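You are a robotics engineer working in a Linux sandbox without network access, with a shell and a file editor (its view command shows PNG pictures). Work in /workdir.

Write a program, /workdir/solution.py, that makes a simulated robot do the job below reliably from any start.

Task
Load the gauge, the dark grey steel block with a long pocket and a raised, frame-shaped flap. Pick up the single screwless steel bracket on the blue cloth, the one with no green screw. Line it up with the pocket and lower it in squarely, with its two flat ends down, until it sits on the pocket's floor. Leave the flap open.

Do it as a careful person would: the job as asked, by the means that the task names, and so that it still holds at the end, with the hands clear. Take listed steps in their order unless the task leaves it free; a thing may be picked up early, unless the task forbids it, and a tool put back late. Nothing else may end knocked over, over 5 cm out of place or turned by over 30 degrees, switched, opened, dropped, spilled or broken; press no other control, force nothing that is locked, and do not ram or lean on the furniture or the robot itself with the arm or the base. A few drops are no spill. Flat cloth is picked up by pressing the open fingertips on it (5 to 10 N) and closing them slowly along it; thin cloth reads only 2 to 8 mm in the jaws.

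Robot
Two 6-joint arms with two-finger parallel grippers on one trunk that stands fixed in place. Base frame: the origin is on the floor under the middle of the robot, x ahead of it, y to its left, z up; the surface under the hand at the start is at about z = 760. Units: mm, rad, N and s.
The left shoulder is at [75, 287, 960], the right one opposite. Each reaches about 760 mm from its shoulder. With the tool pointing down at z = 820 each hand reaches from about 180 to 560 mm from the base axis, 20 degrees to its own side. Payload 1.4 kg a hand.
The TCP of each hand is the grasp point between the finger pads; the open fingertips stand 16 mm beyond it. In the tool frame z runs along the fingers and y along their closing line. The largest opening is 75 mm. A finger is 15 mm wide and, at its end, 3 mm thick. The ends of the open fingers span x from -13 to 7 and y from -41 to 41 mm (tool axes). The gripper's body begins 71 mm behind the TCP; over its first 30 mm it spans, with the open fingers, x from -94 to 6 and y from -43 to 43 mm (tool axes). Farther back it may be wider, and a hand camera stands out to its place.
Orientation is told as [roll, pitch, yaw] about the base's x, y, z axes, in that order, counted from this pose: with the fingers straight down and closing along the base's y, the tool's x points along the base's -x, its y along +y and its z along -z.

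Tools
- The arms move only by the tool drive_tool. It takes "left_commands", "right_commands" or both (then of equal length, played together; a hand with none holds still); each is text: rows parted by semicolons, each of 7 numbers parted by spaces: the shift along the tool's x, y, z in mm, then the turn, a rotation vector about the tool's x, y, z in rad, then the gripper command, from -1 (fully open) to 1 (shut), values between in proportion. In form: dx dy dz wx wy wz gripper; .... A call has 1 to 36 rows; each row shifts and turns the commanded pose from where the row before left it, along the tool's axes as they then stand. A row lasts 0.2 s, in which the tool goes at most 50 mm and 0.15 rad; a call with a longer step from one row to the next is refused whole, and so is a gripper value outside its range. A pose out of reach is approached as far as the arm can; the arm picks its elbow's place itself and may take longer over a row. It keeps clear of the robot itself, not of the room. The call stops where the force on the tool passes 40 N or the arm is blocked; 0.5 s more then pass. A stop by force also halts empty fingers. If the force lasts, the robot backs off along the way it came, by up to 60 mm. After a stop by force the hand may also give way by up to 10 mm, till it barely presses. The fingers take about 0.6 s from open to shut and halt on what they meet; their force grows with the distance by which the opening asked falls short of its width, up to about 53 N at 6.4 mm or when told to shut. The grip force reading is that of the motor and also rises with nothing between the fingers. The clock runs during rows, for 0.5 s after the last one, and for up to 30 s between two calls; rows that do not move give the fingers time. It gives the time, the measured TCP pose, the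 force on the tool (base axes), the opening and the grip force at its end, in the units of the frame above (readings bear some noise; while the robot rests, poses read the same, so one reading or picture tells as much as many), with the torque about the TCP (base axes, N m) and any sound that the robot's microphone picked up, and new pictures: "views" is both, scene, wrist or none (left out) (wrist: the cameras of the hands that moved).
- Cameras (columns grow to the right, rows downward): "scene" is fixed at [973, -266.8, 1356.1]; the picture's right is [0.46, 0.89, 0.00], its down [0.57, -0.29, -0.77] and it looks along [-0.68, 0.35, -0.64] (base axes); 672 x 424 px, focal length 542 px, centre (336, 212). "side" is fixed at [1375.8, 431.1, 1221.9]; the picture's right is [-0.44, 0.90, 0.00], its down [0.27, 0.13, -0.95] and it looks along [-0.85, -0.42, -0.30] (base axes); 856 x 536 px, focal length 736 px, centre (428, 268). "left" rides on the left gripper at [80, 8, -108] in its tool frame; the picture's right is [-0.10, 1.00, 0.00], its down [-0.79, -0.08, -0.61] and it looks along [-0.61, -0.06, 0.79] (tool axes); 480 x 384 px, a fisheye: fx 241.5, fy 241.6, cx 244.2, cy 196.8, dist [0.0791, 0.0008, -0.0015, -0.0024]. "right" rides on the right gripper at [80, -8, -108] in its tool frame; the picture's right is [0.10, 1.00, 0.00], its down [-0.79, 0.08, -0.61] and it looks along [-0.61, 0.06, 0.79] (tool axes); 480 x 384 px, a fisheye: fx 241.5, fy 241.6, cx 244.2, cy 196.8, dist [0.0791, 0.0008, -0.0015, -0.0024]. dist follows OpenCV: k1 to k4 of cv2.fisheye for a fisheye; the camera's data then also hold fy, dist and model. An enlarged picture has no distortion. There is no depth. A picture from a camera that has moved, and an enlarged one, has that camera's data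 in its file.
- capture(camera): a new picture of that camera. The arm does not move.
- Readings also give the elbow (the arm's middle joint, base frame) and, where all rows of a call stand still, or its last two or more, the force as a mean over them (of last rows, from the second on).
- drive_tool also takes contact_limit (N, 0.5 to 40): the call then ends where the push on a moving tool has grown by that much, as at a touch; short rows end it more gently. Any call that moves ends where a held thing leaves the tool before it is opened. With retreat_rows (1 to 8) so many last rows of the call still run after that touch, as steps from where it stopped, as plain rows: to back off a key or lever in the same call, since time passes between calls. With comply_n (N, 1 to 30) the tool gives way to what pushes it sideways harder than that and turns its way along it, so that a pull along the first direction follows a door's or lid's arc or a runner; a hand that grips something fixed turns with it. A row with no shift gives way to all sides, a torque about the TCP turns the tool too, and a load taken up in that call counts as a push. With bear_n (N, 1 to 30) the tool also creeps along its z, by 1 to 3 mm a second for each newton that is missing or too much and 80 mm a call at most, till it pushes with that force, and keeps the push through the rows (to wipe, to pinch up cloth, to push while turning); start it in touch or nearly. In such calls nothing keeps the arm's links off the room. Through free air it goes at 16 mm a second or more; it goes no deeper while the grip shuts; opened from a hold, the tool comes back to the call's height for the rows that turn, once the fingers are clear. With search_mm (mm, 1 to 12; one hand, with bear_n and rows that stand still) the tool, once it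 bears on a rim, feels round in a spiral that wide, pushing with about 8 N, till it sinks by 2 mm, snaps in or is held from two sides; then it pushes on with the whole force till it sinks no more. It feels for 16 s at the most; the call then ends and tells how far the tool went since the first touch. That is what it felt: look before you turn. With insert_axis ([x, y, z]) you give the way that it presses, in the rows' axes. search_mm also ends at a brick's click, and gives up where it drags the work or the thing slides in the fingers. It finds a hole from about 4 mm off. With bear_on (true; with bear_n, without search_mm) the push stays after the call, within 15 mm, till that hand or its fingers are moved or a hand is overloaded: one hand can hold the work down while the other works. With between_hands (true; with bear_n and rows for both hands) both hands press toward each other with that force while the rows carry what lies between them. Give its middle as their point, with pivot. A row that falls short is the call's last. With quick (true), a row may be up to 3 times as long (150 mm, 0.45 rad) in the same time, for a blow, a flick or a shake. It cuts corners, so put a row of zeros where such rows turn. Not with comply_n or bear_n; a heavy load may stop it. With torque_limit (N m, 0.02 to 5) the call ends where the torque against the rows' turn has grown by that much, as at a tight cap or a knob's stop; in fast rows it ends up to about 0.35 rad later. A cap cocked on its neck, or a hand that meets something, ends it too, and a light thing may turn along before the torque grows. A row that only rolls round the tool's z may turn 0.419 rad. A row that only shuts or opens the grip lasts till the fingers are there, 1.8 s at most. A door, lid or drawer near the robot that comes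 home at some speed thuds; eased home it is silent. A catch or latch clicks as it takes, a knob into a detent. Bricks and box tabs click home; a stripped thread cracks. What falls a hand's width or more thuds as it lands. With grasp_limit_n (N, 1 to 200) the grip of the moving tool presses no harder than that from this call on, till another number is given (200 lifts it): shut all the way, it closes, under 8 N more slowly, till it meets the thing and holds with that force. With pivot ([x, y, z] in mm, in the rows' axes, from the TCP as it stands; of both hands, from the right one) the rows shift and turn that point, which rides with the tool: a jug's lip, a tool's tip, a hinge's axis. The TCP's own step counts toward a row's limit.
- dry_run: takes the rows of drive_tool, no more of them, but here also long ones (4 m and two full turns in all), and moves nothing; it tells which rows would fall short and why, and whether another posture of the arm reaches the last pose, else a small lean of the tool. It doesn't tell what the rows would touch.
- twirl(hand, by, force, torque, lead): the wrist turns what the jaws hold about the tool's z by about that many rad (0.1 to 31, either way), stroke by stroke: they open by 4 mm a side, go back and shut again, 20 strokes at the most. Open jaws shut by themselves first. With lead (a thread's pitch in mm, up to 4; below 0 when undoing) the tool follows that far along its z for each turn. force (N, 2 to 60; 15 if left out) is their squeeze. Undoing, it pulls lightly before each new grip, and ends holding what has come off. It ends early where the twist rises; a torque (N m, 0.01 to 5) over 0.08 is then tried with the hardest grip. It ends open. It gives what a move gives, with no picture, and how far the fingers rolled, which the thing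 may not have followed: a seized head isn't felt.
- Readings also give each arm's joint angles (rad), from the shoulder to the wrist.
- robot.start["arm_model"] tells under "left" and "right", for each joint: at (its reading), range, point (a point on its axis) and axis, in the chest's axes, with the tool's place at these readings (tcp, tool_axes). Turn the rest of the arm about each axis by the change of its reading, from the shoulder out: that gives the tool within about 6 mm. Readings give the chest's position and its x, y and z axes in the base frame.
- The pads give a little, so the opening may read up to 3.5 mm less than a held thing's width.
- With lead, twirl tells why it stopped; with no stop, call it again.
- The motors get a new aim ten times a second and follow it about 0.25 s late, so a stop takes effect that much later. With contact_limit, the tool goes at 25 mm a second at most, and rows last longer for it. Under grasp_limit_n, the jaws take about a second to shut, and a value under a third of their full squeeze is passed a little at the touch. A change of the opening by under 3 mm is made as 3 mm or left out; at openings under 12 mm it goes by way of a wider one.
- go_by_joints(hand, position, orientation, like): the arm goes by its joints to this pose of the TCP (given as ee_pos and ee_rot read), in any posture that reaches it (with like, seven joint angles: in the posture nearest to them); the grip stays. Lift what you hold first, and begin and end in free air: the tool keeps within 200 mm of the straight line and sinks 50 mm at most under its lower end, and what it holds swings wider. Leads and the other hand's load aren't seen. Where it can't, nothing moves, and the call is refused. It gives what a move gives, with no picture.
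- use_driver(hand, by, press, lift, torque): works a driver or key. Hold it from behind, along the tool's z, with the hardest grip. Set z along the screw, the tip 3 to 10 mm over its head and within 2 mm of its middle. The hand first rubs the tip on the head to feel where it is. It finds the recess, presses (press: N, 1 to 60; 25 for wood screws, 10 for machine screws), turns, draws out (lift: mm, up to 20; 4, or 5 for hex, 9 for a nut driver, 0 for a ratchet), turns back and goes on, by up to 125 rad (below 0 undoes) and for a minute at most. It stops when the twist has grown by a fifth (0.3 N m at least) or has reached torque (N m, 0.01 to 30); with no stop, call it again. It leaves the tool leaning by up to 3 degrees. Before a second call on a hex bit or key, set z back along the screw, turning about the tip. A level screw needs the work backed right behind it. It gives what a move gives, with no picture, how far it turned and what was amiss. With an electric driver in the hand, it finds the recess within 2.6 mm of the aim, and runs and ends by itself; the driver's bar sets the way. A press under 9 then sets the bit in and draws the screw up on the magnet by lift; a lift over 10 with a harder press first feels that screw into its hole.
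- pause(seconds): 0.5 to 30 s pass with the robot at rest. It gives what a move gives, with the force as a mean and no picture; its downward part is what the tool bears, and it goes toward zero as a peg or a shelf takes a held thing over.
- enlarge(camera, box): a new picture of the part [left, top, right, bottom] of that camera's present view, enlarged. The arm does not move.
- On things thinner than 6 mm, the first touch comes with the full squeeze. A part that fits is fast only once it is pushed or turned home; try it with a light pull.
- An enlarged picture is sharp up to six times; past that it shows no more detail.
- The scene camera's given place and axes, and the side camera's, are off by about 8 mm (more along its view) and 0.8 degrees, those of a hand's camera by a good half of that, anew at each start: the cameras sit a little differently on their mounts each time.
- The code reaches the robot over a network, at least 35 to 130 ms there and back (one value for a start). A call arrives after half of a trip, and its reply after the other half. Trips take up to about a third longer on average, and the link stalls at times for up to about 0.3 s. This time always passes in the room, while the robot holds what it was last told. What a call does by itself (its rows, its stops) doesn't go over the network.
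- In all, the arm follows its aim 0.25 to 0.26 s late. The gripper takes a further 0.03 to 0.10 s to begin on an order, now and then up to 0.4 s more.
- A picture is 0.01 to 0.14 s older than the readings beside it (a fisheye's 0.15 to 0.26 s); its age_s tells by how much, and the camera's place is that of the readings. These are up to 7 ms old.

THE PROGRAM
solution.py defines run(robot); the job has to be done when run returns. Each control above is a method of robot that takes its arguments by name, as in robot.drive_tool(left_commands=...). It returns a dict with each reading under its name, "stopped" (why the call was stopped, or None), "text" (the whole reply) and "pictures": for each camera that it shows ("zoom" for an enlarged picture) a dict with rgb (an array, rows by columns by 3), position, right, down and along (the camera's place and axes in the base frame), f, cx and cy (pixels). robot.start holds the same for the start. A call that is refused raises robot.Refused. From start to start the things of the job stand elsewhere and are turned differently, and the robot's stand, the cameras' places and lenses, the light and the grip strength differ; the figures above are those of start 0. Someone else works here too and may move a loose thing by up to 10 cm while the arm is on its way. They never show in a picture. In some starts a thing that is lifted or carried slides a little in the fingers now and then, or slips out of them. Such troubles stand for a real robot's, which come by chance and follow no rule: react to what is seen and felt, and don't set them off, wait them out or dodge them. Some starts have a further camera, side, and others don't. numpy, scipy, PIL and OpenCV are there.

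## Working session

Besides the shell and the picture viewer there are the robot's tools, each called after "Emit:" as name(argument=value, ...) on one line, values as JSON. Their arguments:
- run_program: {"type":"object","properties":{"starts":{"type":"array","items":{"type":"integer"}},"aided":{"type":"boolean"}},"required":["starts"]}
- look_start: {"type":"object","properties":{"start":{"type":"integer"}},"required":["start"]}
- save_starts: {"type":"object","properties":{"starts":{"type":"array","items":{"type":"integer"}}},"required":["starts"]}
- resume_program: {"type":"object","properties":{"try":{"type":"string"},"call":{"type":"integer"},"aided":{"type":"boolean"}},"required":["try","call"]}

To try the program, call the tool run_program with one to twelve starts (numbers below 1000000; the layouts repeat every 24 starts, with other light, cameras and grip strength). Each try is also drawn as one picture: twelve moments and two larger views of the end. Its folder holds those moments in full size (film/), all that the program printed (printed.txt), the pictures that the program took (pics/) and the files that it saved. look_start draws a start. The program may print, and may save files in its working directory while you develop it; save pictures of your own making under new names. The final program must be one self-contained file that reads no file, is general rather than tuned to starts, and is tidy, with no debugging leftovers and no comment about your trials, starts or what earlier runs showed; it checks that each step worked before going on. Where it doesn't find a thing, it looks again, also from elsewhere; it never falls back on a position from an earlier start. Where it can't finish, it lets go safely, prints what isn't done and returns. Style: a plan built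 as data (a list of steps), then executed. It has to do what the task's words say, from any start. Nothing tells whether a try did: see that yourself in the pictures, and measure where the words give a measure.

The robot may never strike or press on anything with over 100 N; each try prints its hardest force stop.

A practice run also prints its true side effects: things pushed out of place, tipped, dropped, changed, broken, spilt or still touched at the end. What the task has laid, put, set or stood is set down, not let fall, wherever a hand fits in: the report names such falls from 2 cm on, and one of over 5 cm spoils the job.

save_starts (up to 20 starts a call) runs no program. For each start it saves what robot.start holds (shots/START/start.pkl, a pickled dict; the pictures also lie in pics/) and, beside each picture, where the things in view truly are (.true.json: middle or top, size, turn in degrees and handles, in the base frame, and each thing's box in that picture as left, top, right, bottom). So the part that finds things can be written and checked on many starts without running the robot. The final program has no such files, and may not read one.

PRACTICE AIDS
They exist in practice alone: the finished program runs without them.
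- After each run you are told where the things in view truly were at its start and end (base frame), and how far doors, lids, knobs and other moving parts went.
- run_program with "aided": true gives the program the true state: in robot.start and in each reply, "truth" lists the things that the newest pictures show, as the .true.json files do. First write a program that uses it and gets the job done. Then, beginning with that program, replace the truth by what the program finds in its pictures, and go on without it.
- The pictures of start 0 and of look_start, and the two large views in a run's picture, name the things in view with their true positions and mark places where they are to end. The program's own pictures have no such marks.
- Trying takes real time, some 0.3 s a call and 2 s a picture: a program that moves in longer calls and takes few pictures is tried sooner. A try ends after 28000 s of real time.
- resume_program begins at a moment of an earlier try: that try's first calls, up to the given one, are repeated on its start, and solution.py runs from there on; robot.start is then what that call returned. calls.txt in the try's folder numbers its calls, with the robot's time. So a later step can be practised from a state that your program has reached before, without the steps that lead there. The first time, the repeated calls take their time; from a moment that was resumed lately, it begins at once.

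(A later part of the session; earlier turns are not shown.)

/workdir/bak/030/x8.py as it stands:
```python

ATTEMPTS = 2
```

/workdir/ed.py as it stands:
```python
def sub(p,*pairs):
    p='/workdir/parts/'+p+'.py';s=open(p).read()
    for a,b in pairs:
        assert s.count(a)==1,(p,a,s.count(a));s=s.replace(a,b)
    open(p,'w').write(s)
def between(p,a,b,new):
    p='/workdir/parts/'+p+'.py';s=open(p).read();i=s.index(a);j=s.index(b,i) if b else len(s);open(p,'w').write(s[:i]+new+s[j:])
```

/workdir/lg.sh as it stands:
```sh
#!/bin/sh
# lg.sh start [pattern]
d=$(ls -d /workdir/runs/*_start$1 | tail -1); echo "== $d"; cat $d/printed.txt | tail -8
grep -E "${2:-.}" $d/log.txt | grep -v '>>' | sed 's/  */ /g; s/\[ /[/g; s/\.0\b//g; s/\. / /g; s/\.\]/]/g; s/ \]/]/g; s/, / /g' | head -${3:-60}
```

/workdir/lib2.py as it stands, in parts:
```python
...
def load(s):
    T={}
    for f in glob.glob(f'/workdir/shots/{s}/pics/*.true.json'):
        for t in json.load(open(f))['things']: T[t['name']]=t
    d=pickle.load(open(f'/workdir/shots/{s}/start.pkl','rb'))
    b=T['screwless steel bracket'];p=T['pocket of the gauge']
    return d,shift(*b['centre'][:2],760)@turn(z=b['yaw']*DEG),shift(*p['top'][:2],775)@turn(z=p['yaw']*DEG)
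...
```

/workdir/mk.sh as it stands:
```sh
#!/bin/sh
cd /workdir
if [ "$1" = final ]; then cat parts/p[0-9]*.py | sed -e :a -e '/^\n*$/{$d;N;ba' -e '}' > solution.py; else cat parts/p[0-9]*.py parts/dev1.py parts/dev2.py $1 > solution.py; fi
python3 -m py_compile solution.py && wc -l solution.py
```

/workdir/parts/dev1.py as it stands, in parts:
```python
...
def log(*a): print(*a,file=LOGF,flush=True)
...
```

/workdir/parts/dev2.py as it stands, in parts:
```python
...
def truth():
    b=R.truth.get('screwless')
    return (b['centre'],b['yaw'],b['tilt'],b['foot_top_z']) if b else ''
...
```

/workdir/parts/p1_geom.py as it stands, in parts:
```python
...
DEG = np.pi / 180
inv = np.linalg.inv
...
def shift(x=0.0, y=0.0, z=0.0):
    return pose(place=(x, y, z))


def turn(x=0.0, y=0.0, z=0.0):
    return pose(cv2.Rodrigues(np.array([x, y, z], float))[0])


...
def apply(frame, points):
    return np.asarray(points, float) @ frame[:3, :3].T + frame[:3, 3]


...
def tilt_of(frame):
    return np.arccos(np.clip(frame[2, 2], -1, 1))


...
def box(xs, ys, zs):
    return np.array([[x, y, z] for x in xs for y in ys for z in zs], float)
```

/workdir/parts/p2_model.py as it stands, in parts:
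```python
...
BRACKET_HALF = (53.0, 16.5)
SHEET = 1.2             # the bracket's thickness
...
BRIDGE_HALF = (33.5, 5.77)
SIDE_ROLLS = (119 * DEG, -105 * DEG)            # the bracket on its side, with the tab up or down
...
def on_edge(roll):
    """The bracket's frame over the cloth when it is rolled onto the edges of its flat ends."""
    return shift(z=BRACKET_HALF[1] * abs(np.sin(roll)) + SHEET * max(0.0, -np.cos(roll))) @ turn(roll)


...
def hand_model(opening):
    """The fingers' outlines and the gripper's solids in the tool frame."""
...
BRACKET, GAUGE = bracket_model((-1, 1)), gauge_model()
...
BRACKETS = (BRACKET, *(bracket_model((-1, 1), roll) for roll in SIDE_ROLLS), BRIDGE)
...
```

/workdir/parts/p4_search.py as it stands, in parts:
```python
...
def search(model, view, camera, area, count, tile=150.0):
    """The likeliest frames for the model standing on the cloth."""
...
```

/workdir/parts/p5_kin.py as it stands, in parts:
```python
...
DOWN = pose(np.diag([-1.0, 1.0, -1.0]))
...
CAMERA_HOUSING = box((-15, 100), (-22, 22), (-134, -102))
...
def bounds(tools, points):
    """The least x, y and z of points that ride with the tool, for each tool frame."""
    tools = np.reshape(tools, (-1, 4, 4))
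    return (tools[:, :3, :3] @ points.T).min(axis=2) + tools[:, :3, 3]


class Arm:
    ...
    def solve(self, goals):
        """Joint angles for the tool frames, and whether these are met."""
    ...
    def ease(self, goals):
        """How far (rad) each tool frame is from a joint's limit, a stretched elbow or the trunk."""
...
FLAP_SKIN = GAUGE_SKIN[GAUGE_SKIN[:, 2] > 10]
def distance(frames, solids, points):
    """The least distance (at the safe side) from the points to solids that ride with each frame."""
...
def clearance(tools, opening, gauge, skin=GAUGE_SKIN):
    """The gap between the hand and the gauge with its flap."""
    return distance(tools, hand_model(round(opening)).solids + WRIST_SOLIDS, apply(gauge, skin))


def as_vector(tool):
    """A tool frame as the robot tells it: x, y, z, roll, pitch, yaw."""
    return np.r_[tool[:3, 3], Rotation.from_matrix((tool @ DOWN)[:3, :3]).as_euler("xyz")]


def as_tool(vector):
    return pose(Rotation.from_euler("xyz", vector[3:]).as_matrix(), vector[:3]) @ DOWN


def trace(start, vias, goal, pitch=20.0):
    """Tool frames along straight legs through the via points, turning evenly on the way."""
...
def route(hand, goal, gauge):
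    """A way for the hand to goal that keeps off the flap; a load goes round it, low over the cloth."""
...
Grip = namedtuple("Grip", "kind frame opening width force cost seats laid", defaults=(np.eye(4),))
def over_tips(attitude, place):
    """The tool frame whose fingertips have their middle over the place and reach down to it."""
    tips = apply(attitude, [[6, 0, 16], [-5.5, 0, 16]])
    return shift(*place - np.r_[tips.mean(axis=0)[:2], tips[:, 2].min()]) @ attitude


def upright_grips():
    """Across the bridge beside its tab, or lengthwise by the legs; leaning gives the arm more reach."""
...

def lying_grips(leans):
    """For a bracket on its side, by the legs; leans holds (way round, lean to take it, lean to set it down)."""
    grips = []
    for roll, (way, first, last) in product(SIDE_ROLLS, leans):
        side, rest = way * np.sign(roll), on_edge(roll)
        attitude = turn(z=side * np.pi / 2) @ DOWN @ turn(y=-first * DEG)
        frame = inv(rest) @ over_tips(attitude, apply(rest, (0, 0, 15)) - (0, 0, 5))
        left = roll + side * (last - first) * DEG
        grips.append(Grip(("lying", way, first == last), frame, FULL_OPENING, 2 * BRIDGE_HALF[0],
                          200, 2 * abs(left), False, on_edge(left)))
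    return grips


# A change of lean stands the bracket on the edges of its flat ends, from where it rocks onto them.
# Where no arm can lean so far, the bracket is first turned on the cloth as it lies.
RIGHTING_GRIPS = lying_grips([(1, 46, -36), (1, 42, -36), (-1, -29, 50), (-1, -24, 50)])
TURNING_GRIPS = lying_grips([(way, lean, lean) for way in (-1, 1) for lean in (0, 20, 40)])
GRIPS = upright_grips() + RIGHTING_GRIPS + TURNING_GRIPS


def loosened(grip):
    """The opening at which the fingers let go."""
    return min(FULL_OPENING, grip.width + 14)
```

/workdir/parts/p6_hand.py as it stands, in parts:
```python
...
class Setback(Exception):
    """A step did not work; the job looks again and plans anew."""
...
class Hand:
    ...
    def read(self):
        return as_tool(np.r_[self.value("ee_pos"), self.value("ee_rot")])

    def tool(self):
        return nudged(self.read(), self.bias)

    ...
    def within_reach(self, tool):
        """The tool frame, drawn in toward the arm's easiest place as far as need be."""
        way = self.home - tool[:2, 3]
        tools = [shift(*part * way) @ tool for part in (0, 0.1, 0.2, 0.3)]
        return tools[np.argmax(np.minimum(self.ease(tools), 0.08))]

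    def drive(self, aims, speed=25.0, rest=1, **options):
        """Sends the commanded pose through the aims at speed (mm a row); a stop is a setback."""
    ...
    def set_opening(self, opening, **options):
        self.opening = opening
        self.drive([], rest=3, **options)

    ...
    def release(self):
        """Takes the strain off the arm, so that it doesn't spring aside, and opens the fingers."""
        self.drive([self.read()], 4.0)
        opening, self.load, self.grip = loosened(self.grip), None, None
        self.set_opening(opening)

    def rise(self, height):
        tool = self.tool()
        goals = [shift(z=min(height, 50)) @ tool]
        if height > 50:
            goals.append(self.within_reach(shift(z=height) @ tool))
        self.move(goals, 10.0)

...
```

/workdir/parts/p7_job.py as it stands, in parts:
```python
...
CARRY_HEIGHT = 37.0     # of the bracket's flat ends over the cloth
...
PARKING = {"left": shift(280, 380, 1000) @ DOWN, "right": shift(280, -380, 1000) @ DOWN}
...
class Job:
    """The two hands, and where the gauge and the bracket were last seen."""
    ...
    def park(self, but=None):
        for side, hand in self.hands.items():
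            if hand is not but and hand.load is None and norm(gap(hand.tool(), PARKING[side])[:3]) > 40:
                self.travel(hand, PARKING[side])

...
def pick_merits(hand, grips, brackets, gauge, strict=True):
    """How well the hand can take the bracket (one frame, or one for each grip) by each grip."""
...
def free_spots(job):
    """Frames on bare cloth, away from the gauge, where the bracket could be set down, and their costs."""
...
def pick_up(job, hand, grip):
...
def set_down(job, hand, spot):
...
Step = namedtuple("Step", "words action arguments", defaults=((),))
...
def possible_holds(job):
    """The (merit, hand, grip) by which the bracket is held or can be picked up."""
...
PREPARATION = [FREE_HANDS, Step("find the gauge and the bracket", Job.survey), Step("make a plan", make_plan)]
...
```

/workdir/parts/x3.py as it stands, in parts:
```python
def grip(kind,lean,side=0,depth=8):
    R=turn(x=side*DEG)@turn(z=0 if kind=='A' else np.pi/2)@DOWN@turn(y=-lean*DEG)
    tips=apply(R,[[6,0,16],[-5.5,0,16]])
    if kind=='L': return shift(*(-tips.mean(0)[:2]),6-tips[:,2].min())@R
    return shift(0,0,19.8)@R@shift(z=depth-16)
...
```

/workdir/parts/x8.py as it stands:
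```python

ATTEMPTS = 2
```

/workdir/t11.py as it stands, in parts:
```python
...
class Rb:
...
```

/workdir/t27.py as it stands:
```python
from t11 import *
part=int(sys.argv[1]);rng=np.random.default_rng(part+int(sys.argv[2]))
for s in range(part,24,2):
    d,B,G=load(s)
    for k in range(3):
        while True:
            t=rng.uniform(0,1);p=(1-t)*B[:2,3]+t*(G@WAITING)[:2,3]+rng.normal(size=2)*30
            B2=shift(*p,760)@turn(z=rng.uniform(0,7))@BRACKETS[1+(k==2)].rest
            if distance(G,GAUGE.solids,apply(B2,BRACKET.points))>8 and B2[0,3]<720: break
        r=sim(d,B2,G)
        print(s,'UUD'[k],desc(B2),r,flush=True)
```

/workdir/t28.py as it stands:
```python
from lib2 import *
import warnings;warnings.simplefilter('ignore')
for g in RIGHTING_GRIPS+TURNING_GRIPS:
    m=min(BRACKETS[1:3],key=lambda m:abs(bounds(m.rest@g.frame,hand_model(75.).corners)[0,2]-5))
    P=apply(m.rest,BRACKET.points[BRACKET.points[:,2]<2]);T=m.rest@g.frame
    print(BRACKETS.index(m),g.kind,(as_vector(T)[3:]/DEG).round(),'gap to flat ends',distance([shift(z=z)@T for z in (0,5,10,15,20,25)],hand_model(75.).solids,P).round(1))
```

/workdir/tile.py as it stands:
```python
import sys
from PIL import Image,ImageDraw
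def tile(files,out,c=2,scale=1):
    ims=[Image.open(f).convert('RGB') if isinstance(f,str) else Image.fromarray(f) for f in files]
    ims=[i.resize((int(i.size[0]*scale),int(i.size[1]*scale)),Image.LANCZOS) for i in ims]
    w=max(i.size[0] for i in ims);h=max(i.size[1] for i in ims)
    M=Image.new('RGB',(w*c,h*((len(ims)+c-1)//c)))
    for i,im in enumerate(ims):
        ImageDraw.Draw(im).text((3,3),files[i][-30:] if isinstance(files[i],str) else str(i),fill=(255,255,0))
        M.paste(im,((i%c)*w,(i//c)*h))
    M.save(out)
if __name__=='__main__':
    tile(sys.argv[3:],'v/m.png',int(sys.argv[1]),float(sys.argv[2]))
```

View /workdir/v/m.png

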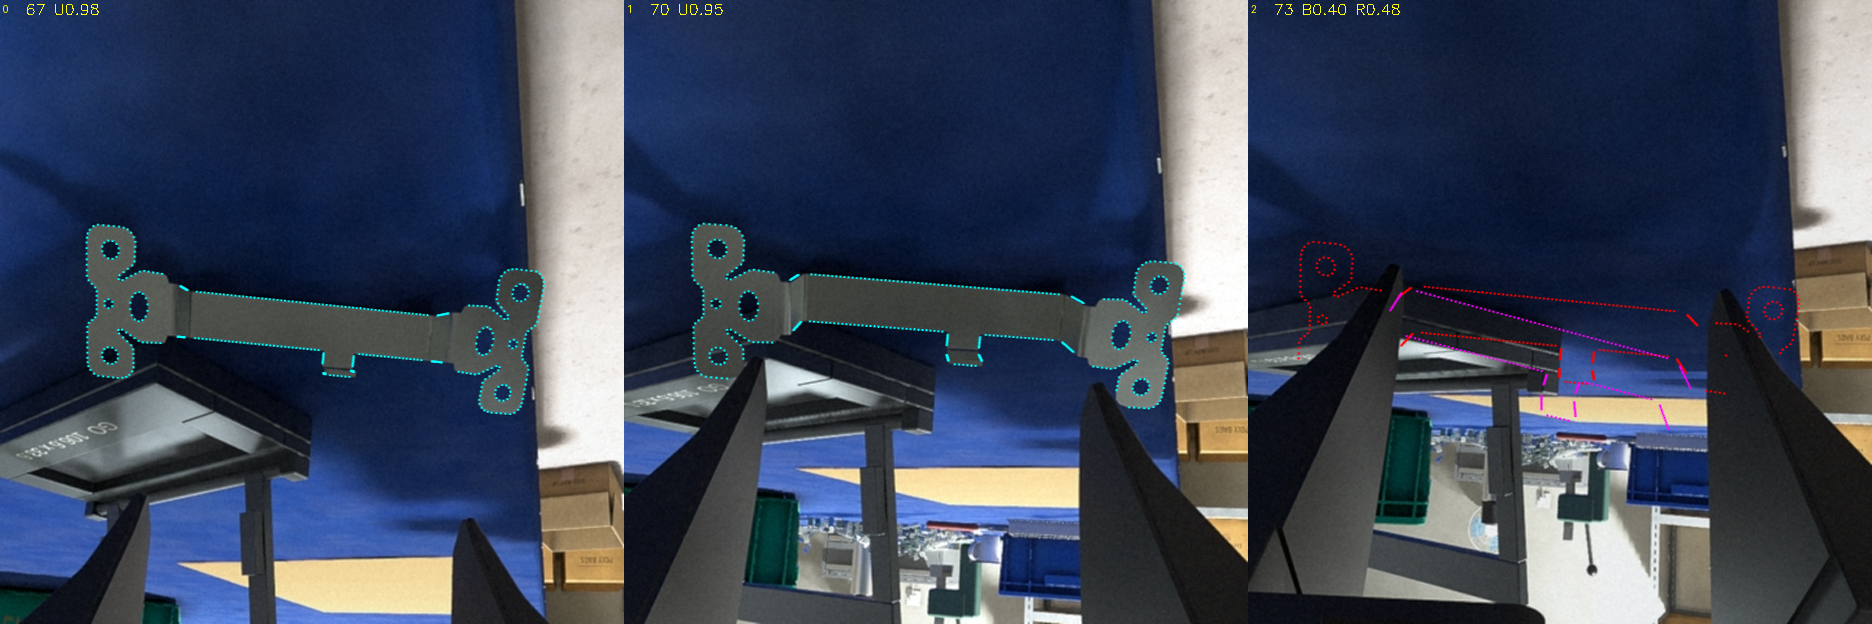

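```bash
cd /workdir && cat > t29.py <<'E'
from lib2 import *
H=hand_model(75.);shut=hand_model(66.)
leg=box((33.5,),np.arange(-5.5,5.6,.5),np.arange(2,19.6,.5))
flat=BRACKET.points[BRACKET.points[:,2]<2];flat=np.vstack([flat+[dx,0,0] for dx in(-2,0,2)])
for roll in SIDE_ROLLS:
  for way,first in ((1,46),(1,42),(1,34),(1,26),(-1,-29),(-1,-24),(-1,-12),(-1,0),(-1,10)):
    side,rest=way*np.sign(roll),on_edge(roll);att=turn(z=side*np.pi/2)@DOWN@turn(y=-first*DEG);o=[]
    for y in (13,15,17,18,19,20,21):
        T=over_tips(att,np.array([0,-np.sign(roll)*y,2.5]))
        g=distance([shift(z=z)@T for z in range(0,40,3)],H.solids,apply(rest,flat)).min()
        L=apply(inv(T)@rest,leg);ins=np.any([np.all(L@p[:,:3].T+p[:,3]<0,axis=1) for p in shut.solids],axis=0)
        o.append('%d: %.1f/%3.0f'%(y,g,ins.sum()/4))
    print(round(roll/DEG),way,first,'  '.join(o))
E
python3 t29.py
```

```text
119 1 46 13: 0.5/ 71  15: 2.1/ 47  17: 3.9/ 28  18: 4.9/ 21  19: 5.9/ 14  20: 6.9/  9  21: 7.7/  5
119 1 42 13: -0.4/ 76  15: 1.4/ 52  17: 3.4/ 32  18: 4.4/ 24  19: 5.4/ 17  20: 6.4/ 12  21: 7.4/  7
119 1 34 13: -2.5/ 91  15: -1.3/ 65  17: 0.2/ 43  18: 1.1/ 34  19: 2.1/ 26  20: 3.1/ 18  21: 4.1/ 13
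119 1 26 13: -2.9/112  15: -2.8/ 85  17: -2.2/ 58  18: -1.8/ 49  19: -1.3/ 38  20: -0.4/ 29  21: 0.4/ 20
119 -1 -29 13: 0.3/ 76  15: 1.5/ 56  17: 2.4/ 36  18: 3.2/ 28  19: 4.1/ 22  20: 5.0/ 16  21: 5.9/ 10
119 -1 -24 13: 0.3/ 82  15: 0.9/ 60  17: 2.6/ 41  18: 3.6/ 32  19: 3.9/ 25  20: 4.4/ 18  21: 5.1/ 12
119 -1 -12 13: -0.3/102  15: 1.0/ 77  17: 2.3/ 54  18: 3.2/ 44  19: 3.9/ 35  20: 4.5/ 26  21: 5.4/ 18
119 -1 0 13: -1.7/128  15: 0.1/102  17: 2.1/ 75  18: 3.1/ 62  19: 4.1/ 51  20: 5.1/ 39  21: 6.1/ 28
119 -1 10 13: -3.0/143  15: -2.8/116  17: -1.7/ 89  18: -1.4/ 76  19: -0.5/ 62  20: 0.5/ 50  21: 1.5/ 38
-105 1 46 13: 3.6/112  15: 5.6/ 86  17: 7.4/ 60  18: 8.4/ 48  19: 9.4/ 37  20: 10.4/ 27  21: 11.4/ 18
-105 1 42 13: 3.0/120  15: 5.0/ 94  17: 7.0/ 67  18: 8.0/ 55  19: 9.0/ 43  20: 10.0/ 32  21: 11.0/ 23
-105 1 34 13: -0.6/138  15: 1.3/112  17: 3.3/ 85  18: 4.2/ 71  19: 5.2/ 59  20: 6.2/ 47  21: 7.2/ 36
-105 1 26 13: -3.0/159  15: -2.3/134  17: -0.8/107  18: 0.2/ 94  19: 1.1/ 80  20: 2.0/ 67  21: 3.0/ 54
-105 -1 -29 13: 1.9/ 98  15: 3.6/ 78  17: 5.1/ 55  18: 6.0/ 44  19: 6.8/ 32  20: 7.3/ 22  21: 7.8/ 11
-105 -1 -24 13: 2.1/103  15: 3.8/ 82  17: 4.7/ 60  18: 5.6/ 50  19: 6.4/ 38  20: 7.3/ 26  21: 8.1/ 16
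-105 -1 -12 13: 1.8/118  15: 3.8/ 95  17: 5.1/ 73  18: 6.1/ 62  19: 7.0/ 50  20: 7.7/ 39  21: 8.4/ 28
-105 -1 0 13: 1.7/142  15: 3.7/118  17: 5.7/ 94  18: 6.7/ 82  19: 7.7/ 70  20: 8.7/ 59  21: 9.7/ 47
-105 -1 10 13: -3.2/167  15: -1.4/142  17: 0.6/117  18: 1.6/104  19: 2.6/ 92  20: 3.5/ 80  21: 4.5/ 67
```

```bash
cd /workdir && cat > e.py <<'E'
from ed import *
sub('p5_kin',
('''    """For a bracket on its side, by the legs; leans holds (way round, lean to take it, lean to set it down)."""
''','''    """For a bracket on its side: by the legs, close to the bridge and clear of the raised flat ends.

    leans holds the hand's way round, its lean to take the bracket and its lean to set it down.
    """
'''),
("over_tips(attitude, apply(rest, (0, 0, 15)) - (0, 0, 5))","over_tips(attitude, (0, -15.5 * np.sign(roll), 2.5))"),
("[(way, lean, lean) for way in (-1, 1) for lean in (0, 20, 40)]","[(-1, -5, -5), (-1, -14, -14)]"),
("(1, 42, -36)","(1, 43, -36)"))
E
python3 e.py; python3 t28.py
(python3 t27.py 0 5 > /tmp/a.txt 2>/dev/null & python3 t27.py 1 5 > /tmp/b.txt 2>/dev/null; wait); cat /tmp/a.txt /tmp/b.txt | wc -l; cat /tmp/a.txt /tmp/b.txt | grep -E 'FAIL|NOROUTE' | cut -c1-70; ./mk.sh parts/x8.py
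```

```text
1 ('lying', 1, False) [ -0. -46.  90.] gap to flat ends [3.5 3.2 3.1 3.  3.9 6.5]
1 ('lying', 1, False) [  0. -43.  90.] gap to flat ends [2.4 2.5 2.6 2.7 3.5 6.2]
1 ('lying', -1, False) [ -0.  29. -90.] gap to flat ends [11.2  8.8  6.4  3.9  2.2  4.7]
1 ('lying', -1, False) [ -0.  24. -90.] gap to flat ends [9.8 7.8 5.7 3.7 1.9 4. ]
2 ('lying', 1, False) [  0. -46. -90.] gap to flat ends [7.3 7.  6.7 6.4 6.1 7. ]
2 ('lying', 1, False) [ -0. -43. -90.] gap to flat ends [6.  6.  5.9 5.9 5.9 6.5]
2 ('lying', -1, False) [ 0. 29. 90.] gap to flat ends [9.  8.  7.1 5.9 4.8 4. ]
2 ('lying', -1, False) [ 0. 24. 90.] gap to flat ends [9.6 8.5 7.4 6.2 5.1 4. ]
1 ('lying', -1, True) [  0.   5. -90.] gap to flat ends [2.8 2.4 2.  1.7 1.8 2.2]
1 ('lying', -1, True) [  0.  14. -90.] gap to flat ends [6.4 5.2 4.  2.9 2.1 2.9]
2 ('lying', -1, True) [ 0.  5. 90.] gap to flat ends [6.7 6.2 5.8 5.4 4.9 4.5]
2 ('lying', -1, True) [-0. 14. 90.] gap to flat ends [10.7  9.5  8.3  7.1  5.9  4.6]
72
0 U 492,-27,115 FAIL the bracket is out of reach
0 U 607,52,18 FAIL the bracket is out of reach
2 U 538,-61,24 FAIL the bracket is out of reach
4 U 509,13,130 FAIL the bracket is out of reach
6 U 422,26,17 FAIL the bracket is out of reach
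8 U 424,57,43 FAIL the bracket is out of reach
8 D 500,-107,-92 FAIL the bracket is out of reach
12 U 491,37,87 FAIL the bracket is out of reach
12 U 493,-115,147 FAIL the bracket is out of reach
14 U 712,59,-69 FAIL the bracket is out of reach
16 D 451,-82,-90 FAIL the bracket is out of reach
18 U 439,36,19 FAIL the bracket is out of reach
18 U 484,164,66 FAIL the bracket is out of reach
20 D 603,94,-166 FAIL the bracket is out of reach
22 U 450,-117,-7 FAIL the bracket is out of reach
22 U 341,-97,24 FAIL the bracket is out of reach
1 D 542,-96,-13 FAIL the bracket is out of reach
3 U 479,-60,128 FAIL the bracket is out of reach
3 U 532,-263,-146 FAIL the bracket is out of reach
5 U 340,-52,160 FAIL the bracket is out of reach
5 U 445,105,-50 FAIL the bracket is out of reach
5 D 433,90,154 FAIL the bracket is out of reach
7 U 321,44,8 FAIL the bracket is out of reach
7 U 404,1,-50 FAIL the bracket is out of reach
7 D 310,41,-144 FAIL the bracket is out of reach
9 U 535,10,17 FAIL the bracket is out of reach
9 U 659,108,173 FAIL the bracket is out of reach
11 D 601,-86,150 FAIL the bracket is out of reach
13 U 424,-52,60 FAIL the bracket is out of reach
15 U 310,-72,35 FAIL the bracket is out of reach
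15 D 396,8,-175 FAIL the bracket is out of reach
17 D 484,-115,-27 FAIL the bracket is out of reach
19 U 338,40,17 FAIL the bracket is out of reach
19 D 303,-38,-45 FAIL the bracket is out of reach
21 U 506,-11,49 FAIL the bracket is out of reach
21 D 438,-33,-54 FAIL the bracket is out of reach
23 D 510,-170,14 look 0.28 n14 | r w67 0,0,-81,90 e0.16 NOROUTE | r 43
1807 solution.py
```

Emit:
resume_program(try="027_start150", call=79, aided=true)

```text
start 150: the program ran to its end; ended at 195 s after 84 calls; force stops 0; side effects: reject tipped; picture: runs/032_start150/film.png
truly, at the start (base frame, mm): screwless steel bracket middle [430.0, 66.0, 770.0], turned 161.0 degrees; pocket of the gauge top [454.0, -38.0, 769.0], turned 19.0 degrees; flap of the gauge middle [443.0, -6.0, 821.0], turned to 100.0 degrees (shut 0.0, open 100.0); steel pocket gauge middle [455.0, -42.0, 772.0], turned 19.0 degrees; brown liner paper middle [470.0, 400.0, 760.0], its own corners [[606.0, 239.0, 760.0], [583.0, 579.0, 760.0], [333.0, 561.0, 760.0], [357.0, 222.0, 760.0]], 100% lying open
truly, at the end (base frame, mm): screwless steel bracket middle [350.0, -106.0, 770.0], turned 155.0 degrees; pocket of the gauge top [454.0, -38.0, 769.0], turned 19.0 degrees; brown liner paper middle [470.0, 400.0, 760.0], its own corners [[606.0, 239.0, 760.0], [583.0, 579.0, 760.0], [333.0, 561.0, 760.0], [357.0, 222.0, 760.0]], 100% lying open; cream rag middle [590.0, -543.0, 777.0], its own corners [[583.0, -566.0, 761.0], [499.0, -556.0, 779.0], [583.0, -413.0, 761.0], [674.0, -553.0, 761.0]], 35% lying open; flap of the gauge middle [443.0, -6.0, 821.0], turned to 100.0 degrees (shut 0.0, open 100.0); steel pocket gauge middle [455.0, -42.0, 772.0],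 turned 19.0 degrees
truly, parts that move: flap of the gauge turns from 0 (shut) to 100 (open) degrees: 100 at the start, 100 to 100 on the way, 100 at the end
Could not make a plan: the bracket is out of reach.
Could not make a plan: the bracket is out of reach.
Not done: the bracket does not sit in the gauge's pocket.
```

```bash
cd /workdir && cat > t30.py <<'E'
from t11 import *
for s,p in ((5,(340,-52,160)),(6,(350,-106,155)),(7,(321,44,8)),(18,(439,36,19)),(12,(491,37,87))):
    d,B,G=load(s);j=Job(Rb(d));B=shift(*p[:2],760)@turn(z=p[2]*DEG)@BRACKETS[1].rest
    gs=lying_grips([(-1,l,l) for l in(-14,-5,0,5,10,20,30)])[:7]
    for h in j.hands.values():
        T=np.array([B@g.frame for g in gs]);print(s,h.side,h.ease(T).round(2),clearance(T,75,G).round())
print(h.arm.limits,h.arm.solve(T)[0])
E
python3 t30.py
```

```text
5 left [ 0.15  0.09  0.06  0.02 -0.01 -0.1  -0.2 ] [-10.   0.   4.   5.   2.  13.  18.]
5 right [0.23 0.39 0.47 0.56 0.65 0.83 0.88] [-10.   0.   4.   5.   2.  13.  18.]
6 left [ 0.16  0.11  0.08  0.05  0.02 -0.06 -1.  ] [-14. -13.  -7.   1.   1.   4.   7.]
6 right [0.35 0.51 0.59 0.68 0.77 0.94 0.78] [-14. -13.  -7.   1.   1.   4.   7.]
7 left [0.31 0.45 0.53 0.62 0.7  0.86 0.88] [-14.  -1.   7.   5.   6.  13.  37.]
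7 right [-0.11 -0.16 -0.19 -0.22 -0.25 -1.   -1.  ] [-14.  -1.   7.   5.   6.  13.  37.]
18 left [-1.    0.01  0.1   0.18  0.26  0.43  0.59] [-15. -13.  -7.  -4.   1.  10.  16.]
18 right [ 0.28  0.24  0.21  0.18  0.14  0.06 -1.  ] [-15. -13.  -7.  -4.   1.  10.  16.]
12 left [-1.   -1.   -1.   -1.    0.07  0.25  0.43] [121. 121. 122. 123. 124. 128. 132.]
12 right [-1.   -1.   -1.   -1.   -1.    0.04  0.19] [121. 121. 122. 123. 124. 128. 132.]
[[-2.583  3.019]
 [-1.536  2.059]
 [ 0.035  3.054]
 [-1.536  1.536]
 [ 0.035  3.107]
 [-2.059  2.059]] [[0.553 1.522 0.165 1.6   1.438 0.602]
 [0.581 1.494 0.193 1.472 1.519 0.64 ]
 [0.598 1.344 0.49  1.277 1.571 0.653]
 [0.614 1.439 0.277 1.327 1.625 0.666]
 [0.632 1.403 0.34  1.252 1.681 0.677]
 [0.67  1.269 0.606 1.    1.799 0.692]
 [0.711 1.061 1.053 0.633 1.924 0.692]]
```

```bash
cd /workdir && cat > e.py <<'E'
from ed import *
s=open('parts/p5_kin.py').read()
a=s.index('def lying_grips');b=s.index('def loosened')
s=s[:a]+'''def lying_grips(leans):
    """For a bracket on its side: one finger inside a leg, the other on the far edge of its flat end.

    leans holds the hand's way round, its lean to take the bracket and its lean to set it down.
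    """
    inner, outer = BRIDGE_HALF[0] - SHEET, BRACKET_HALF[0]
    grips = []
    for roll, end, (way, first, last) in product(SIDE_ROLLS, (-1, 1), leans):
        side = way * np.sign(roll)
        attitude = turn(-roll) @ turn(z=side * np.pi / 2) @ DOWN @ turn(y=-first * DEG)
        frame = shift(end * (inner + outer) / 2, 0, 2.5) @ attitude @ shift(z=-10)
        left = roll + side * (last - first) * DEG
        grips.append(Grip(("lying", end, first == last), frame, 36.0, outer - inner,
                          25, 2 * abs(left), False, on_edge(left)))
    return grips


# A change of lean stands the bracket on the edges of its flat ends, from where it rocks onto them.
# Where no arm can lean so far, the bracket is first turned on the cloth as it lies.
RIGHTING_GRIPS = lying_grips([(1, 48, -30), (1, 43, -30)])
TURNING_GRIPS = lying_grips([(-1, 10, 10), (-1, 28, 28), (-1, 45, 45), (1, 20, 20)])
GRIPS = upright_grips() + RIGHTING_GRIPS + TURNING_GRIPS


'''+s[b:]
open('parts/p5_kin.py','w').write(s)
sub('p6_hand',
("""        opening, self.load, self.grip = loosened(self.grip), None, None
        self.set_opening(opening)
""","""        grip, self.load, self.grip = self.grip, None, None
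        self.set_opening(loosened(grip))
        if tilt_of(grip.laid) > 0:      # a finger is under the bridge
            self.drive([self.aim @ shift(z=-35)], 5.0)
"""))
E
python3 e.py
cat > t28.py <<'E'
from lib2 import *
import warnings;warnings.simplefilter('ignore')
for gs in (RIGHTING_GRIPS,TURNING_GRIPS):
  for k,g in enumerate(gs):
    m=BRACKETS[1+(2*k>=len(gs))];H=hand_model(g.opening)
    P=apply(m.rest,np.vstack([BRACKET.points,BRACKET.corners]));T=m.rest@g.frame;L=g.laid@g.frame
    print(BRACKETS.index(m),g.kind[1:],(as_vector(T)[3:]/DEG).round(),'gap %.1f'%distance([shift(z=z)@T for z in range(0,40,3)],H.solids,P).min(),'low %.1f cam %.1f | laid low %.1f roll %.0f'%(bounds(T,H.corners)[0,2],bounds(T,CAMERA_HOUSING)[0,2],bounds(L,H.corners)[0,2],tilt_of(g.laid)/DEG))
for m in BRACKETS[:3]:
    ok=[g for g in GRIPS if min(bounds(m.rest@g.frame,hand_model(g.opening).corners)[0,2],bounds(m.rest@g.frame,CAMERA_HOUSING)[0,2]-8)>1]
    print(Counter(g.kind for g in ok))
E
python3 t28.py
(python3 t27.py 0 5 > /tmp/a.txt 2>/dev/null & python3 t27.py 1 5 > /tmp/b.txt 2>/dev/null; wait); cat /tmp/a.txt /tmp/b.txt | wc -l; cat /tmp/a.txt /tmp/b.txt | grep -E 'FAIL|NOROUTE' | cut -c1-210; ./mk.sh parts/x8.py
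```

```text
1 (-1, False) [  0. -48.  90.] gap 7.6 low 5.3 cam 14.4 | laid low 4.8 roll 41
1 (-1, False) [  0. -43.  90.] gap 7.6 low 5.3 cam 27.5 | laid low 5.7 roll 46
1 (1, False) [  0. -48.  90.] gap 6.0 low 5.3 cam 14.4 | laid low 4.8 roll 41
1 (1, False) [  0. -43.  90.] gap 6.6 low 5.3 cam 27.5 | laid low 5.7 roll 46
2 (-1, False) [ -0. -48. -90.] gap 4.8 low 7.1 cam 16.2 | laid low 1.8 roll 27
2 (-1, False) [ -0. -43. -90.] gap 6.0 low 7.1 cam 29.3 | laid low 2.9 roll 32
2 (1, False) [ -0. -48. -90.] gap 4.8 low 7.1 cam 16.2 | laid low 1.8 roll 27
2 (1, False) [ -0. -43. -90.] gap 6.0 low 7.1 cam 29.3 | laid low 2.9 roll 32
1 (-1, True) [  0. -10. -90.] gap 7.6 low 6.8 cam 106.7 | laid low 6.8 roll 119
1 (-1, True) [ -0. -28. -90.] gap 7.6 low 5.6 cam 65.7 | laid low 5.6 roll 119
1 (-1, True) [ -0. -45. -90.] gap 7.6 low 5.2 cam 22.3 | laid low 5.2 roll 119
1 (-1, True) [  0. -20.  90.] gap 7.6 low 6.1 cam 84.8 | laid low 6.1 roll 119
1 (1, True) [  0. -10. -90.] gap 7.6 low 6.8 cam 106.7 | laid low 6.8 roll 119
1 (1, True) [ -0. -28. -90.] gap 7.6 low 5.6 cam 65.7 | laid low 5.6 roll 119
1 (1, True) [ -0. -45. -90.] gap 7.6 low 5.2 cam 22.3 | laid low 5.2 roll 119
1 (1, True) [  0. -20.  90.] gap 7.0 low 6.1 cam 84.8 | laid low 6.1 roll 119
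2 (-1, True) [  0. -10.  90.] gap 6.1 low 8.6 cam 108.5 | laid low 8.6 roll 105
2 (-1, True) [ -0. -28.  90.] gap 7.6 low 7.4 cam 67.5 | laid low 7.4 roll 105
2 (-1, True) [  0. -45.  90.] gap 7.6 low 7.0 cam 24.1 | laid low 7.0 roll 105
2 (-1, True) [ -0. -20. -90.] gap 7.6 low 7.9 cam 86.6 | laid low 7.9 roll 105
2 (1, True) [  0. -10.  90.] gap 6.1 low 8.6 cam 108.5 | laid low 8.6 roll 105
2 (1, True) [ -0. -28.  90.] gap 7.6 low 7.4 cam 67.5 | laid low 7.4 roll 105
2 (1, True) [  0. -45.  90.] gap 7.6 low 7.0 cam 24.1 | laid low 7.0 roll 105
2 (1, True) [ -0. -20. -90.] gap 7.6 low 7.9 cam 86.6 | laid low 7.9 roll 105
Counter({('across', 0): 390, ('across', 3.141592653589793): 390, ('lengthwise', 0): 13, ('lengthwise', 3.141592653589793): 13})
Counter({('lying', -1, True): 4, ('lying', 1, True): 4, ('lying', -1, False): 2, ('lying', 1, False): 2})
Counter({('lying', -1, True): 4, ('lying', 1, True): 4, ('lying', -1, False): 2, ('lying', 1, False): 2})
72
8 U 307,80,12 look 0.30 n11 | r w21 -43,0,71,90 e0.84 n15 | r 550,-200,160 NOROUTE | r w12 -11,6,-20,178 e0.32 n26 | r 1,-1 e0.44 0.33 room 4 n14
14 U 712,59,-69 FAIL the bracket is out of reach
5 U 445,105,-50 look 0.21 n12 | l w21 -43,180,81,-90 e0.71 n16 | l 510,160,-60 n7 | l w21 -43,0,71,90 e0.89 n5 | l 510,160,-20 n16 | l w12 -16,6,-12,-1 e0.37 NOROUTE | l 1,-1 e0.34 0.28 room 4 n23 TOP
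7 D 310,41,-144 look 0.59 n21 | r w21 -43,0,57,-90 e0.43 n10 | r 390,-360,160 NOROUTE | r w12 -12,-6,-12,-179 e0.83 n18 | r -1,1 e0.64 0.63 room 4 n25
9 U 659,108,173 FAIL the bracket is out of reach
11 D 601,-86,150 FAIL the bracket is out of reach
1810 solution.py
```

Emit:
resume_program(try="027_start150", call=79, aided=true)

```text
start 150: the program ran to its end; ended at 294 s after 108 calls; force stops 0; side effects: none; picture: runs/033_start150/film.png
truly, at the start (base frame, mm): screwless steel bracket middle [430.0, 66.0, 770.0], turned 161.0 degrees; pocket of the gauge top [454.0, -38.0, 769.0], turned 19.0 degrees; flap of the gauge middle [443.0, -6.0, 821.0], turned to 100.0 degrees (shut 0.0, open 100.0); steel pocket gauge middle [455.0, -42.0, 772.0], turned 19.0 degrees; brown liner paper middle [470.0, 400.0, 760.0], its own corners [[606.0, 239.0, 760.0], [583.0, 579.0, 760.0], [333.0, 561.0, 760.0], [357.0, 222.0, 760.0]], 100% lying open
truly, at the end (base frame, mm): screwless steel bracket middle [452.0, -272.0, 770.0], turned 72.0 degrees; pocket of the gauge top [454.0, -38.0, 769.0], turned 19.0 degrees; brown liner paper middle [470.0, 400.0, 760.0], its own corners [[606.0, 239.0, 760.0], [583.0, 579.0, 760.0], [333.0, 561.0, 760.0], [357.0, 222.0, 760.0]], 100% lying open; cream rag middle [590.0, -543.0, 777.0], its own corners [[583.0, -566.0, 761.0], [499.0, -556.0, 779.0], [583.0, -413.0, 761.0], [674.0, -553.0, 761.0]], 35% lying open; flap of the gauge middle [443.0, -6.0, 821.0], turned to 100.0 degrees (shut 0.0, open 100.0); steel pocket gauge middle [455.0, -42.0, 772.0], turned 19.0 degrees
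truly, parts that move: flap of the gauge turns from 0 (shut) to 100 (open) degrees: 100 at the start, 100 to 100 on the way, 100 at the end
Could not pick up the bracket: the left hand has no free way.
Could not pick up the bracket: the bracket is not where it was.
Not done: the bracket does not sit in the gauge's pocket.
```

```bash
cd /workdir; ./lg.sh 150 . 90 | sed -n '14,200p' | cut -c1-200
```

```text
57 byhand left U0.74/259 [366.01 -98.75 775.01 119 -0 157.25]
 plan look at the gauge ['right' '[-16 -1 28 174 16 178]']
 plan pick up the bracket ['left' 'grip w21 [43 9 6 0 71 90] cost 1.43']
 plan set it down for a better grip ['left' '[390 -200 760 0 0 100]']
 plan pick up the bracket ['right' 'grip w12 [-16 -1 28 6 -16 -2] cost 0.35']
 plan G [473.78 -39.21 775 0 0 21.65] B [366.01 -98.75 775.01 119 -0 157.25]
58 << make_plan cpu 2.2 ([350 -106 770] 155 120 [751 789])
61 sight right G0.98/713 [-18.5 4.3 -4.2] bias [-0.8 -1.1 -1.3]
61 << look_over cpu 5.9 ([350 -106 770] 155 120 [751 789])
64 sight left G0.87/128 [1 9.2 3] bias [-0.4 -0.2 -5]
65 sight left U0.79/400 [-16.8 -7.1 -1] bias [1.3 -1.8 -4.7]
68 sight left U0.94/437 [-0.3 0.1 0.1] bias [0.9 -1.8 -4.5]
71 sight left U0.93/421 [-0.3 -0.2 0.2] bias [1.3 -1.7 -4.5]
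75 jaws B0.82/362 [0.2 -0.4 -0.7 0 0.1 0] 36
78 jaws B0.95/391 [-0 0.6 -1.7 0.2 -0 -0.1] 20.1
78 << pick_up cpu 8 ([346 -103 796] 155 119 [775 817])
93 << set_down cpu 0.1 ([391 -210 770] 83 0 [760 780])
93 !! pick_up Setback('the left hand has no free way') ([391 -210 770] 83 0 [760 780])
93 afar None
95 byhand left G0.99/777 [461.2 -20.01 775 0 0 21.53]
95 afar G0.99/777 None
97 byhand left B0.98/437 [405.23 -196.01 760 0 -0 85.17]
 plan look at the gauge ['right' '[-16 -1 28 174 16 178]']
 plan pick up the bracket ['right' 'grip w12 [-16 -1 28 6 -16 -2] cost 0.35']
 plan G [455.25 -34.88 775 0 0 17.43] B [405.23 -196.01 760 0 -0 85.17]
97 << make_plan cpu 0.8 ([391 -210 770] 83 0 [760 780])
100 sight right G0.98/817 [0.1 -0.5 -0] bias [-0.6 -1.2 -1.4]
100 << look_over cpu 1.7 ([391 -210 770] 83 0 [760 780])
102 sight right G0.74/531 [3.7 -5.6 -0.3] bias [0.8 -0.8 -1.6]
103 sight right B1.00/408 [-15.2 -15 -4.3] bias [-0.3 -0.6 -1.4]
106 sight right B0.19/81 R0.25/52 None bias [-0.3 -0.6 -1.4]
106 !! pick_up Setback('the bracket is not where it was') ([452 -272 770] 72 0 [760 780])
```

```bash
cd /workdir && grep -A30 -E '^## (8[0-9]|9[0-3]|10[45]) ' runs/033_start150/replies.txt | grep -E '##|left_ee|left_force|heard' | cut -c1-60 | paste -s -d' ' | sed 's/## /\n/g; s/drive_tool {[^l]*left_commands[^l]*//g' | cut -c1-170 | head -16
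cat > t31.py <<'E'
from t11 import *
t=open('runs/033_start150/replies.txt').read().split('## 93 ')[1]
v=np.r_[eval(re.search(r'left_ee_pos: (.*)',t)[1]),eval(re.search(r'left_ee_rot: (.*)',t)[1])]
d,B,G=load(6);j=Job(Rb(d));h=j.hands['left'];h.read=lambda:as_tool(v);h.bias=np.array([0,0,1.3,-1.7*DEG,-4.5*DEG,0])
print(v,route(h,PARKING['left'],G) is None)
T=trace(h.tool(),[],PARKING['left']);print(h.ease(h.tool()),h.ease(T).round(2),clearance(T,75,G,FLAP_SKIN).round())
print(h.arm.solve(T[:12:2])[0])
E
python3 t31.py
```

```text
80 left_ee_pos: [380.9, -156.6, 820.6] left_ee_rot: [-0.043, 0.445, -2.979] left_force: [-2.4, 7.2, 0.8] 
81 left_ee_pos: [381.4, -158.9, 800.1] left_ee_rot: [-0.039, 0.447, -2.978] left_force: [0.9, -2.4, 1.0] 
82 left_ee_pos: [381.5, -158.7, 798.6] left_ee_rot: [-0.037, 0.447, -2.976] left_force: [-0.3, 1.9, 2.1] 
83 left_ee_pos: [381.6, -159.7, 796.2] left_ee_rot: [-0.033, 0.447, -2.975] left_force: [-0.1, 0.4, 1.3] 
84 left_ee_pos: [381.7, -159.2, 792.7] left_ee_rot: [-0.035, 0.447, -2.976] left_force: [0.3, 0.1, 1.7] 
85 left_ee_pos: [381.4, -158.7, 789.6] left_ee_rot: [-0.037, 0.447, -2.976] left_force: [-0.3, 0.7, 1.5] 
86 left_ee_pos: [381.5, -158.9, 785.5] left_ee_rot: [-0.035, 0.448, -2.976] left_force: [1.5, -5.7, 1.9] 
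87 left_ee_pos: [381.5, -158.9, 785.0] left_ee_rot: [-0.037, 0.45, -2.976] left_force: [-1.7, 4.5, 2.1] 
88 left_ee_pos: [381.6, -159.0, 785.1] left_ee_rot: [-0.037, 0.45, -2.976] left_force: [-1.8, 5.6, 3.0] 
89 left_ee_pos: [381.9, -159.0, 784.9] left_ee_rot: [-0.037, 0.454, -2.977] left_force: [-3.2, 6.1, 3.4] 
90 left_ee_pos: [383.2, -159.3, 785.5] left_ee_rot: [-0.029, 0.457, -2.971] left_force: [1.0, -2.4, 1.3] 
91 left_ee_pos: [382.7, -158.1, 784.3] left_ee_rot: [-0.035, 0.456, -2.972] left_force: [1.0, -4.3, -1.1] 
92 left_ee_pos: [367.9, -158.2, 804.3] left_ee_rot: [-0.06, 0.45, -2.988] left_force: [2.3, -4.2, -1.5] 
93 left_ee_pos: [373.6, -112.9, 914.1] left_ee_rot: [-0.063, 0.45, -2.988] left_force: [2.1, -6.7, 2.0] 
94 capture {'camera': 'left'}  
[ 373.6   -112.9    914.1     -0.063    0.45    -2.988] True
[0.133] [ 0.13  0.12  0.11  0.07  0.03  0.   -0.02 -0.03 -0.04 -0.04 -0.04 -0.04 -0.03 -0.02 -0.01 -0.01  0.    0.01  0.02  0.03  0.04  0.05  0.05  0.06  0.06  0.07  0.07  0.08  0.08  0.09  0.09] [ 59.  63.  65.  65.  64.  63.  60.  58.  61.  67.  78.  90. 101. 100.  99. 100. 103. 124. 130. 137. 144. 151. 158. 165. 159. 172. 184. 200. 241. 280. 317.]
[[ 1.143  0.844  1.044  1.185  2.072 -1.741]
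 [ 1.12   0.829  1.032  1.302  2.043 -1.551]
 [ 1.086  0.801  1.047  1.387  2.    -1.379]
 [ 1.041  0.757  1.088  1.441  1.95  -1.224]
 [ 0.987  0.7    1.152  1.469  1.898 -1.086]
 [ 0.923  0.632  1.23   1.478  1.845 -0.961]]
```

```bash
cd /workdir && cat > e.py <<'E'
from ed import *
sub('p6_hand',
("""    def rise(self, height):
        tool = self.tool()
""","""    def rise(self, height):
        \"\"\"Straight up at first; higher up, the hand may draw in and gives up any backward lean.\"\"\"
        tool = self.tool()
"""),
("self.within_reach(shift(z=height) @ tool))","self.within_reach(shift(z=height) @ tool @ turn(y=min(0.0, -as_vector(tool)[4]))))"))
E
python3 e.py
cat > parts/x9.py <<'E'

# ---- lay the bracket on its side first, then do the job
def lay_over(job):
    holds=[(m,h,g) for m,h,g in possible_holds(job) if g.kind[0]=='lengthwise' and as_vector(g.frame)[4]<-40*DEG]
    if not holds: raise Setback('cannot lay it over')
    _,hand,grip=max(holds,key=lambda x:x[0]);pick_up(job,hand,grip)
    side=1 if grip.kind[1]==0 else -1
    hand.grip=grip=grip._replace(laid=on_edge(side*(as_vector(grip.frame)[4]-32*DEG)))
    spots,costs=free_spots(job);rng=np.random.default_rng(int(abs(R.start['pictures']['scene']['position'][0])*1000)%99991)
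    m=pick_merits(hand,[grip]*len(spots),spots@grip.laid,job.gauge)-costs+rng.uniform(0,1,len(spots))
    for k in np.argsort(-m)[:20]:
        if route(hand,shift(z=CARRY_HEIGHT)@spots[k]@grip.laid@inv(hand.load),job.gauge) is not None: break
    set_down(job,hand,spots[k]);job.park();job.bracket=None;job.spots=[];log(R.n,'LAID',truth())
_co=carry_out;ONCE=[]
def carry_out(job,steps):
    if not ONCE:
        ONCE.append(1)
        if not _co(job,PREPARATION[:2]+[Step('lay it over',lay_over)]): raise SystemExit
    return _co(job,steps)
ATTEMPTS=4
E
./mk.sh parts/x9.py
cat > t32.py <<'E'
from t11 import *
for s in range(24):
    d,B,G=load(s);j=Job(Rb(d));j.gauge=G;j.bracket=B
    hs=[(m,h.side,'D' if g.kind[1]==0 else 'U') for m,h,g in possible_holds(j) if g.kind[0]=='lengthwise' and as_vector(g.frame)[4]<-40*DEG]
    if hs: print(s,max(hs)[1:],end='; ')
E
python3 t32.py
```

```text
1829 solution.py
0 ('left', 'U'); 1 ('right', 'U'); 2 ('left', 'D'); 3 ('right', 'D'); 4 ('right', 'D'); 5 ('left', 'D'); 6 ('left', 'D'); 7 ('left', 'D'); 10 ('left', 'D'); 12 ('right', 'D'); 13 ('left', 'U'); 15 ('left', 'U'); 16 ('left', 'U'); 17 ('right', 'D'); 18 ('left', 'U'); 19 ('left', 'U'); 21 ('left', 'D'); 22 ('right', 'U'); 23 ('left', 'U'); 
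```

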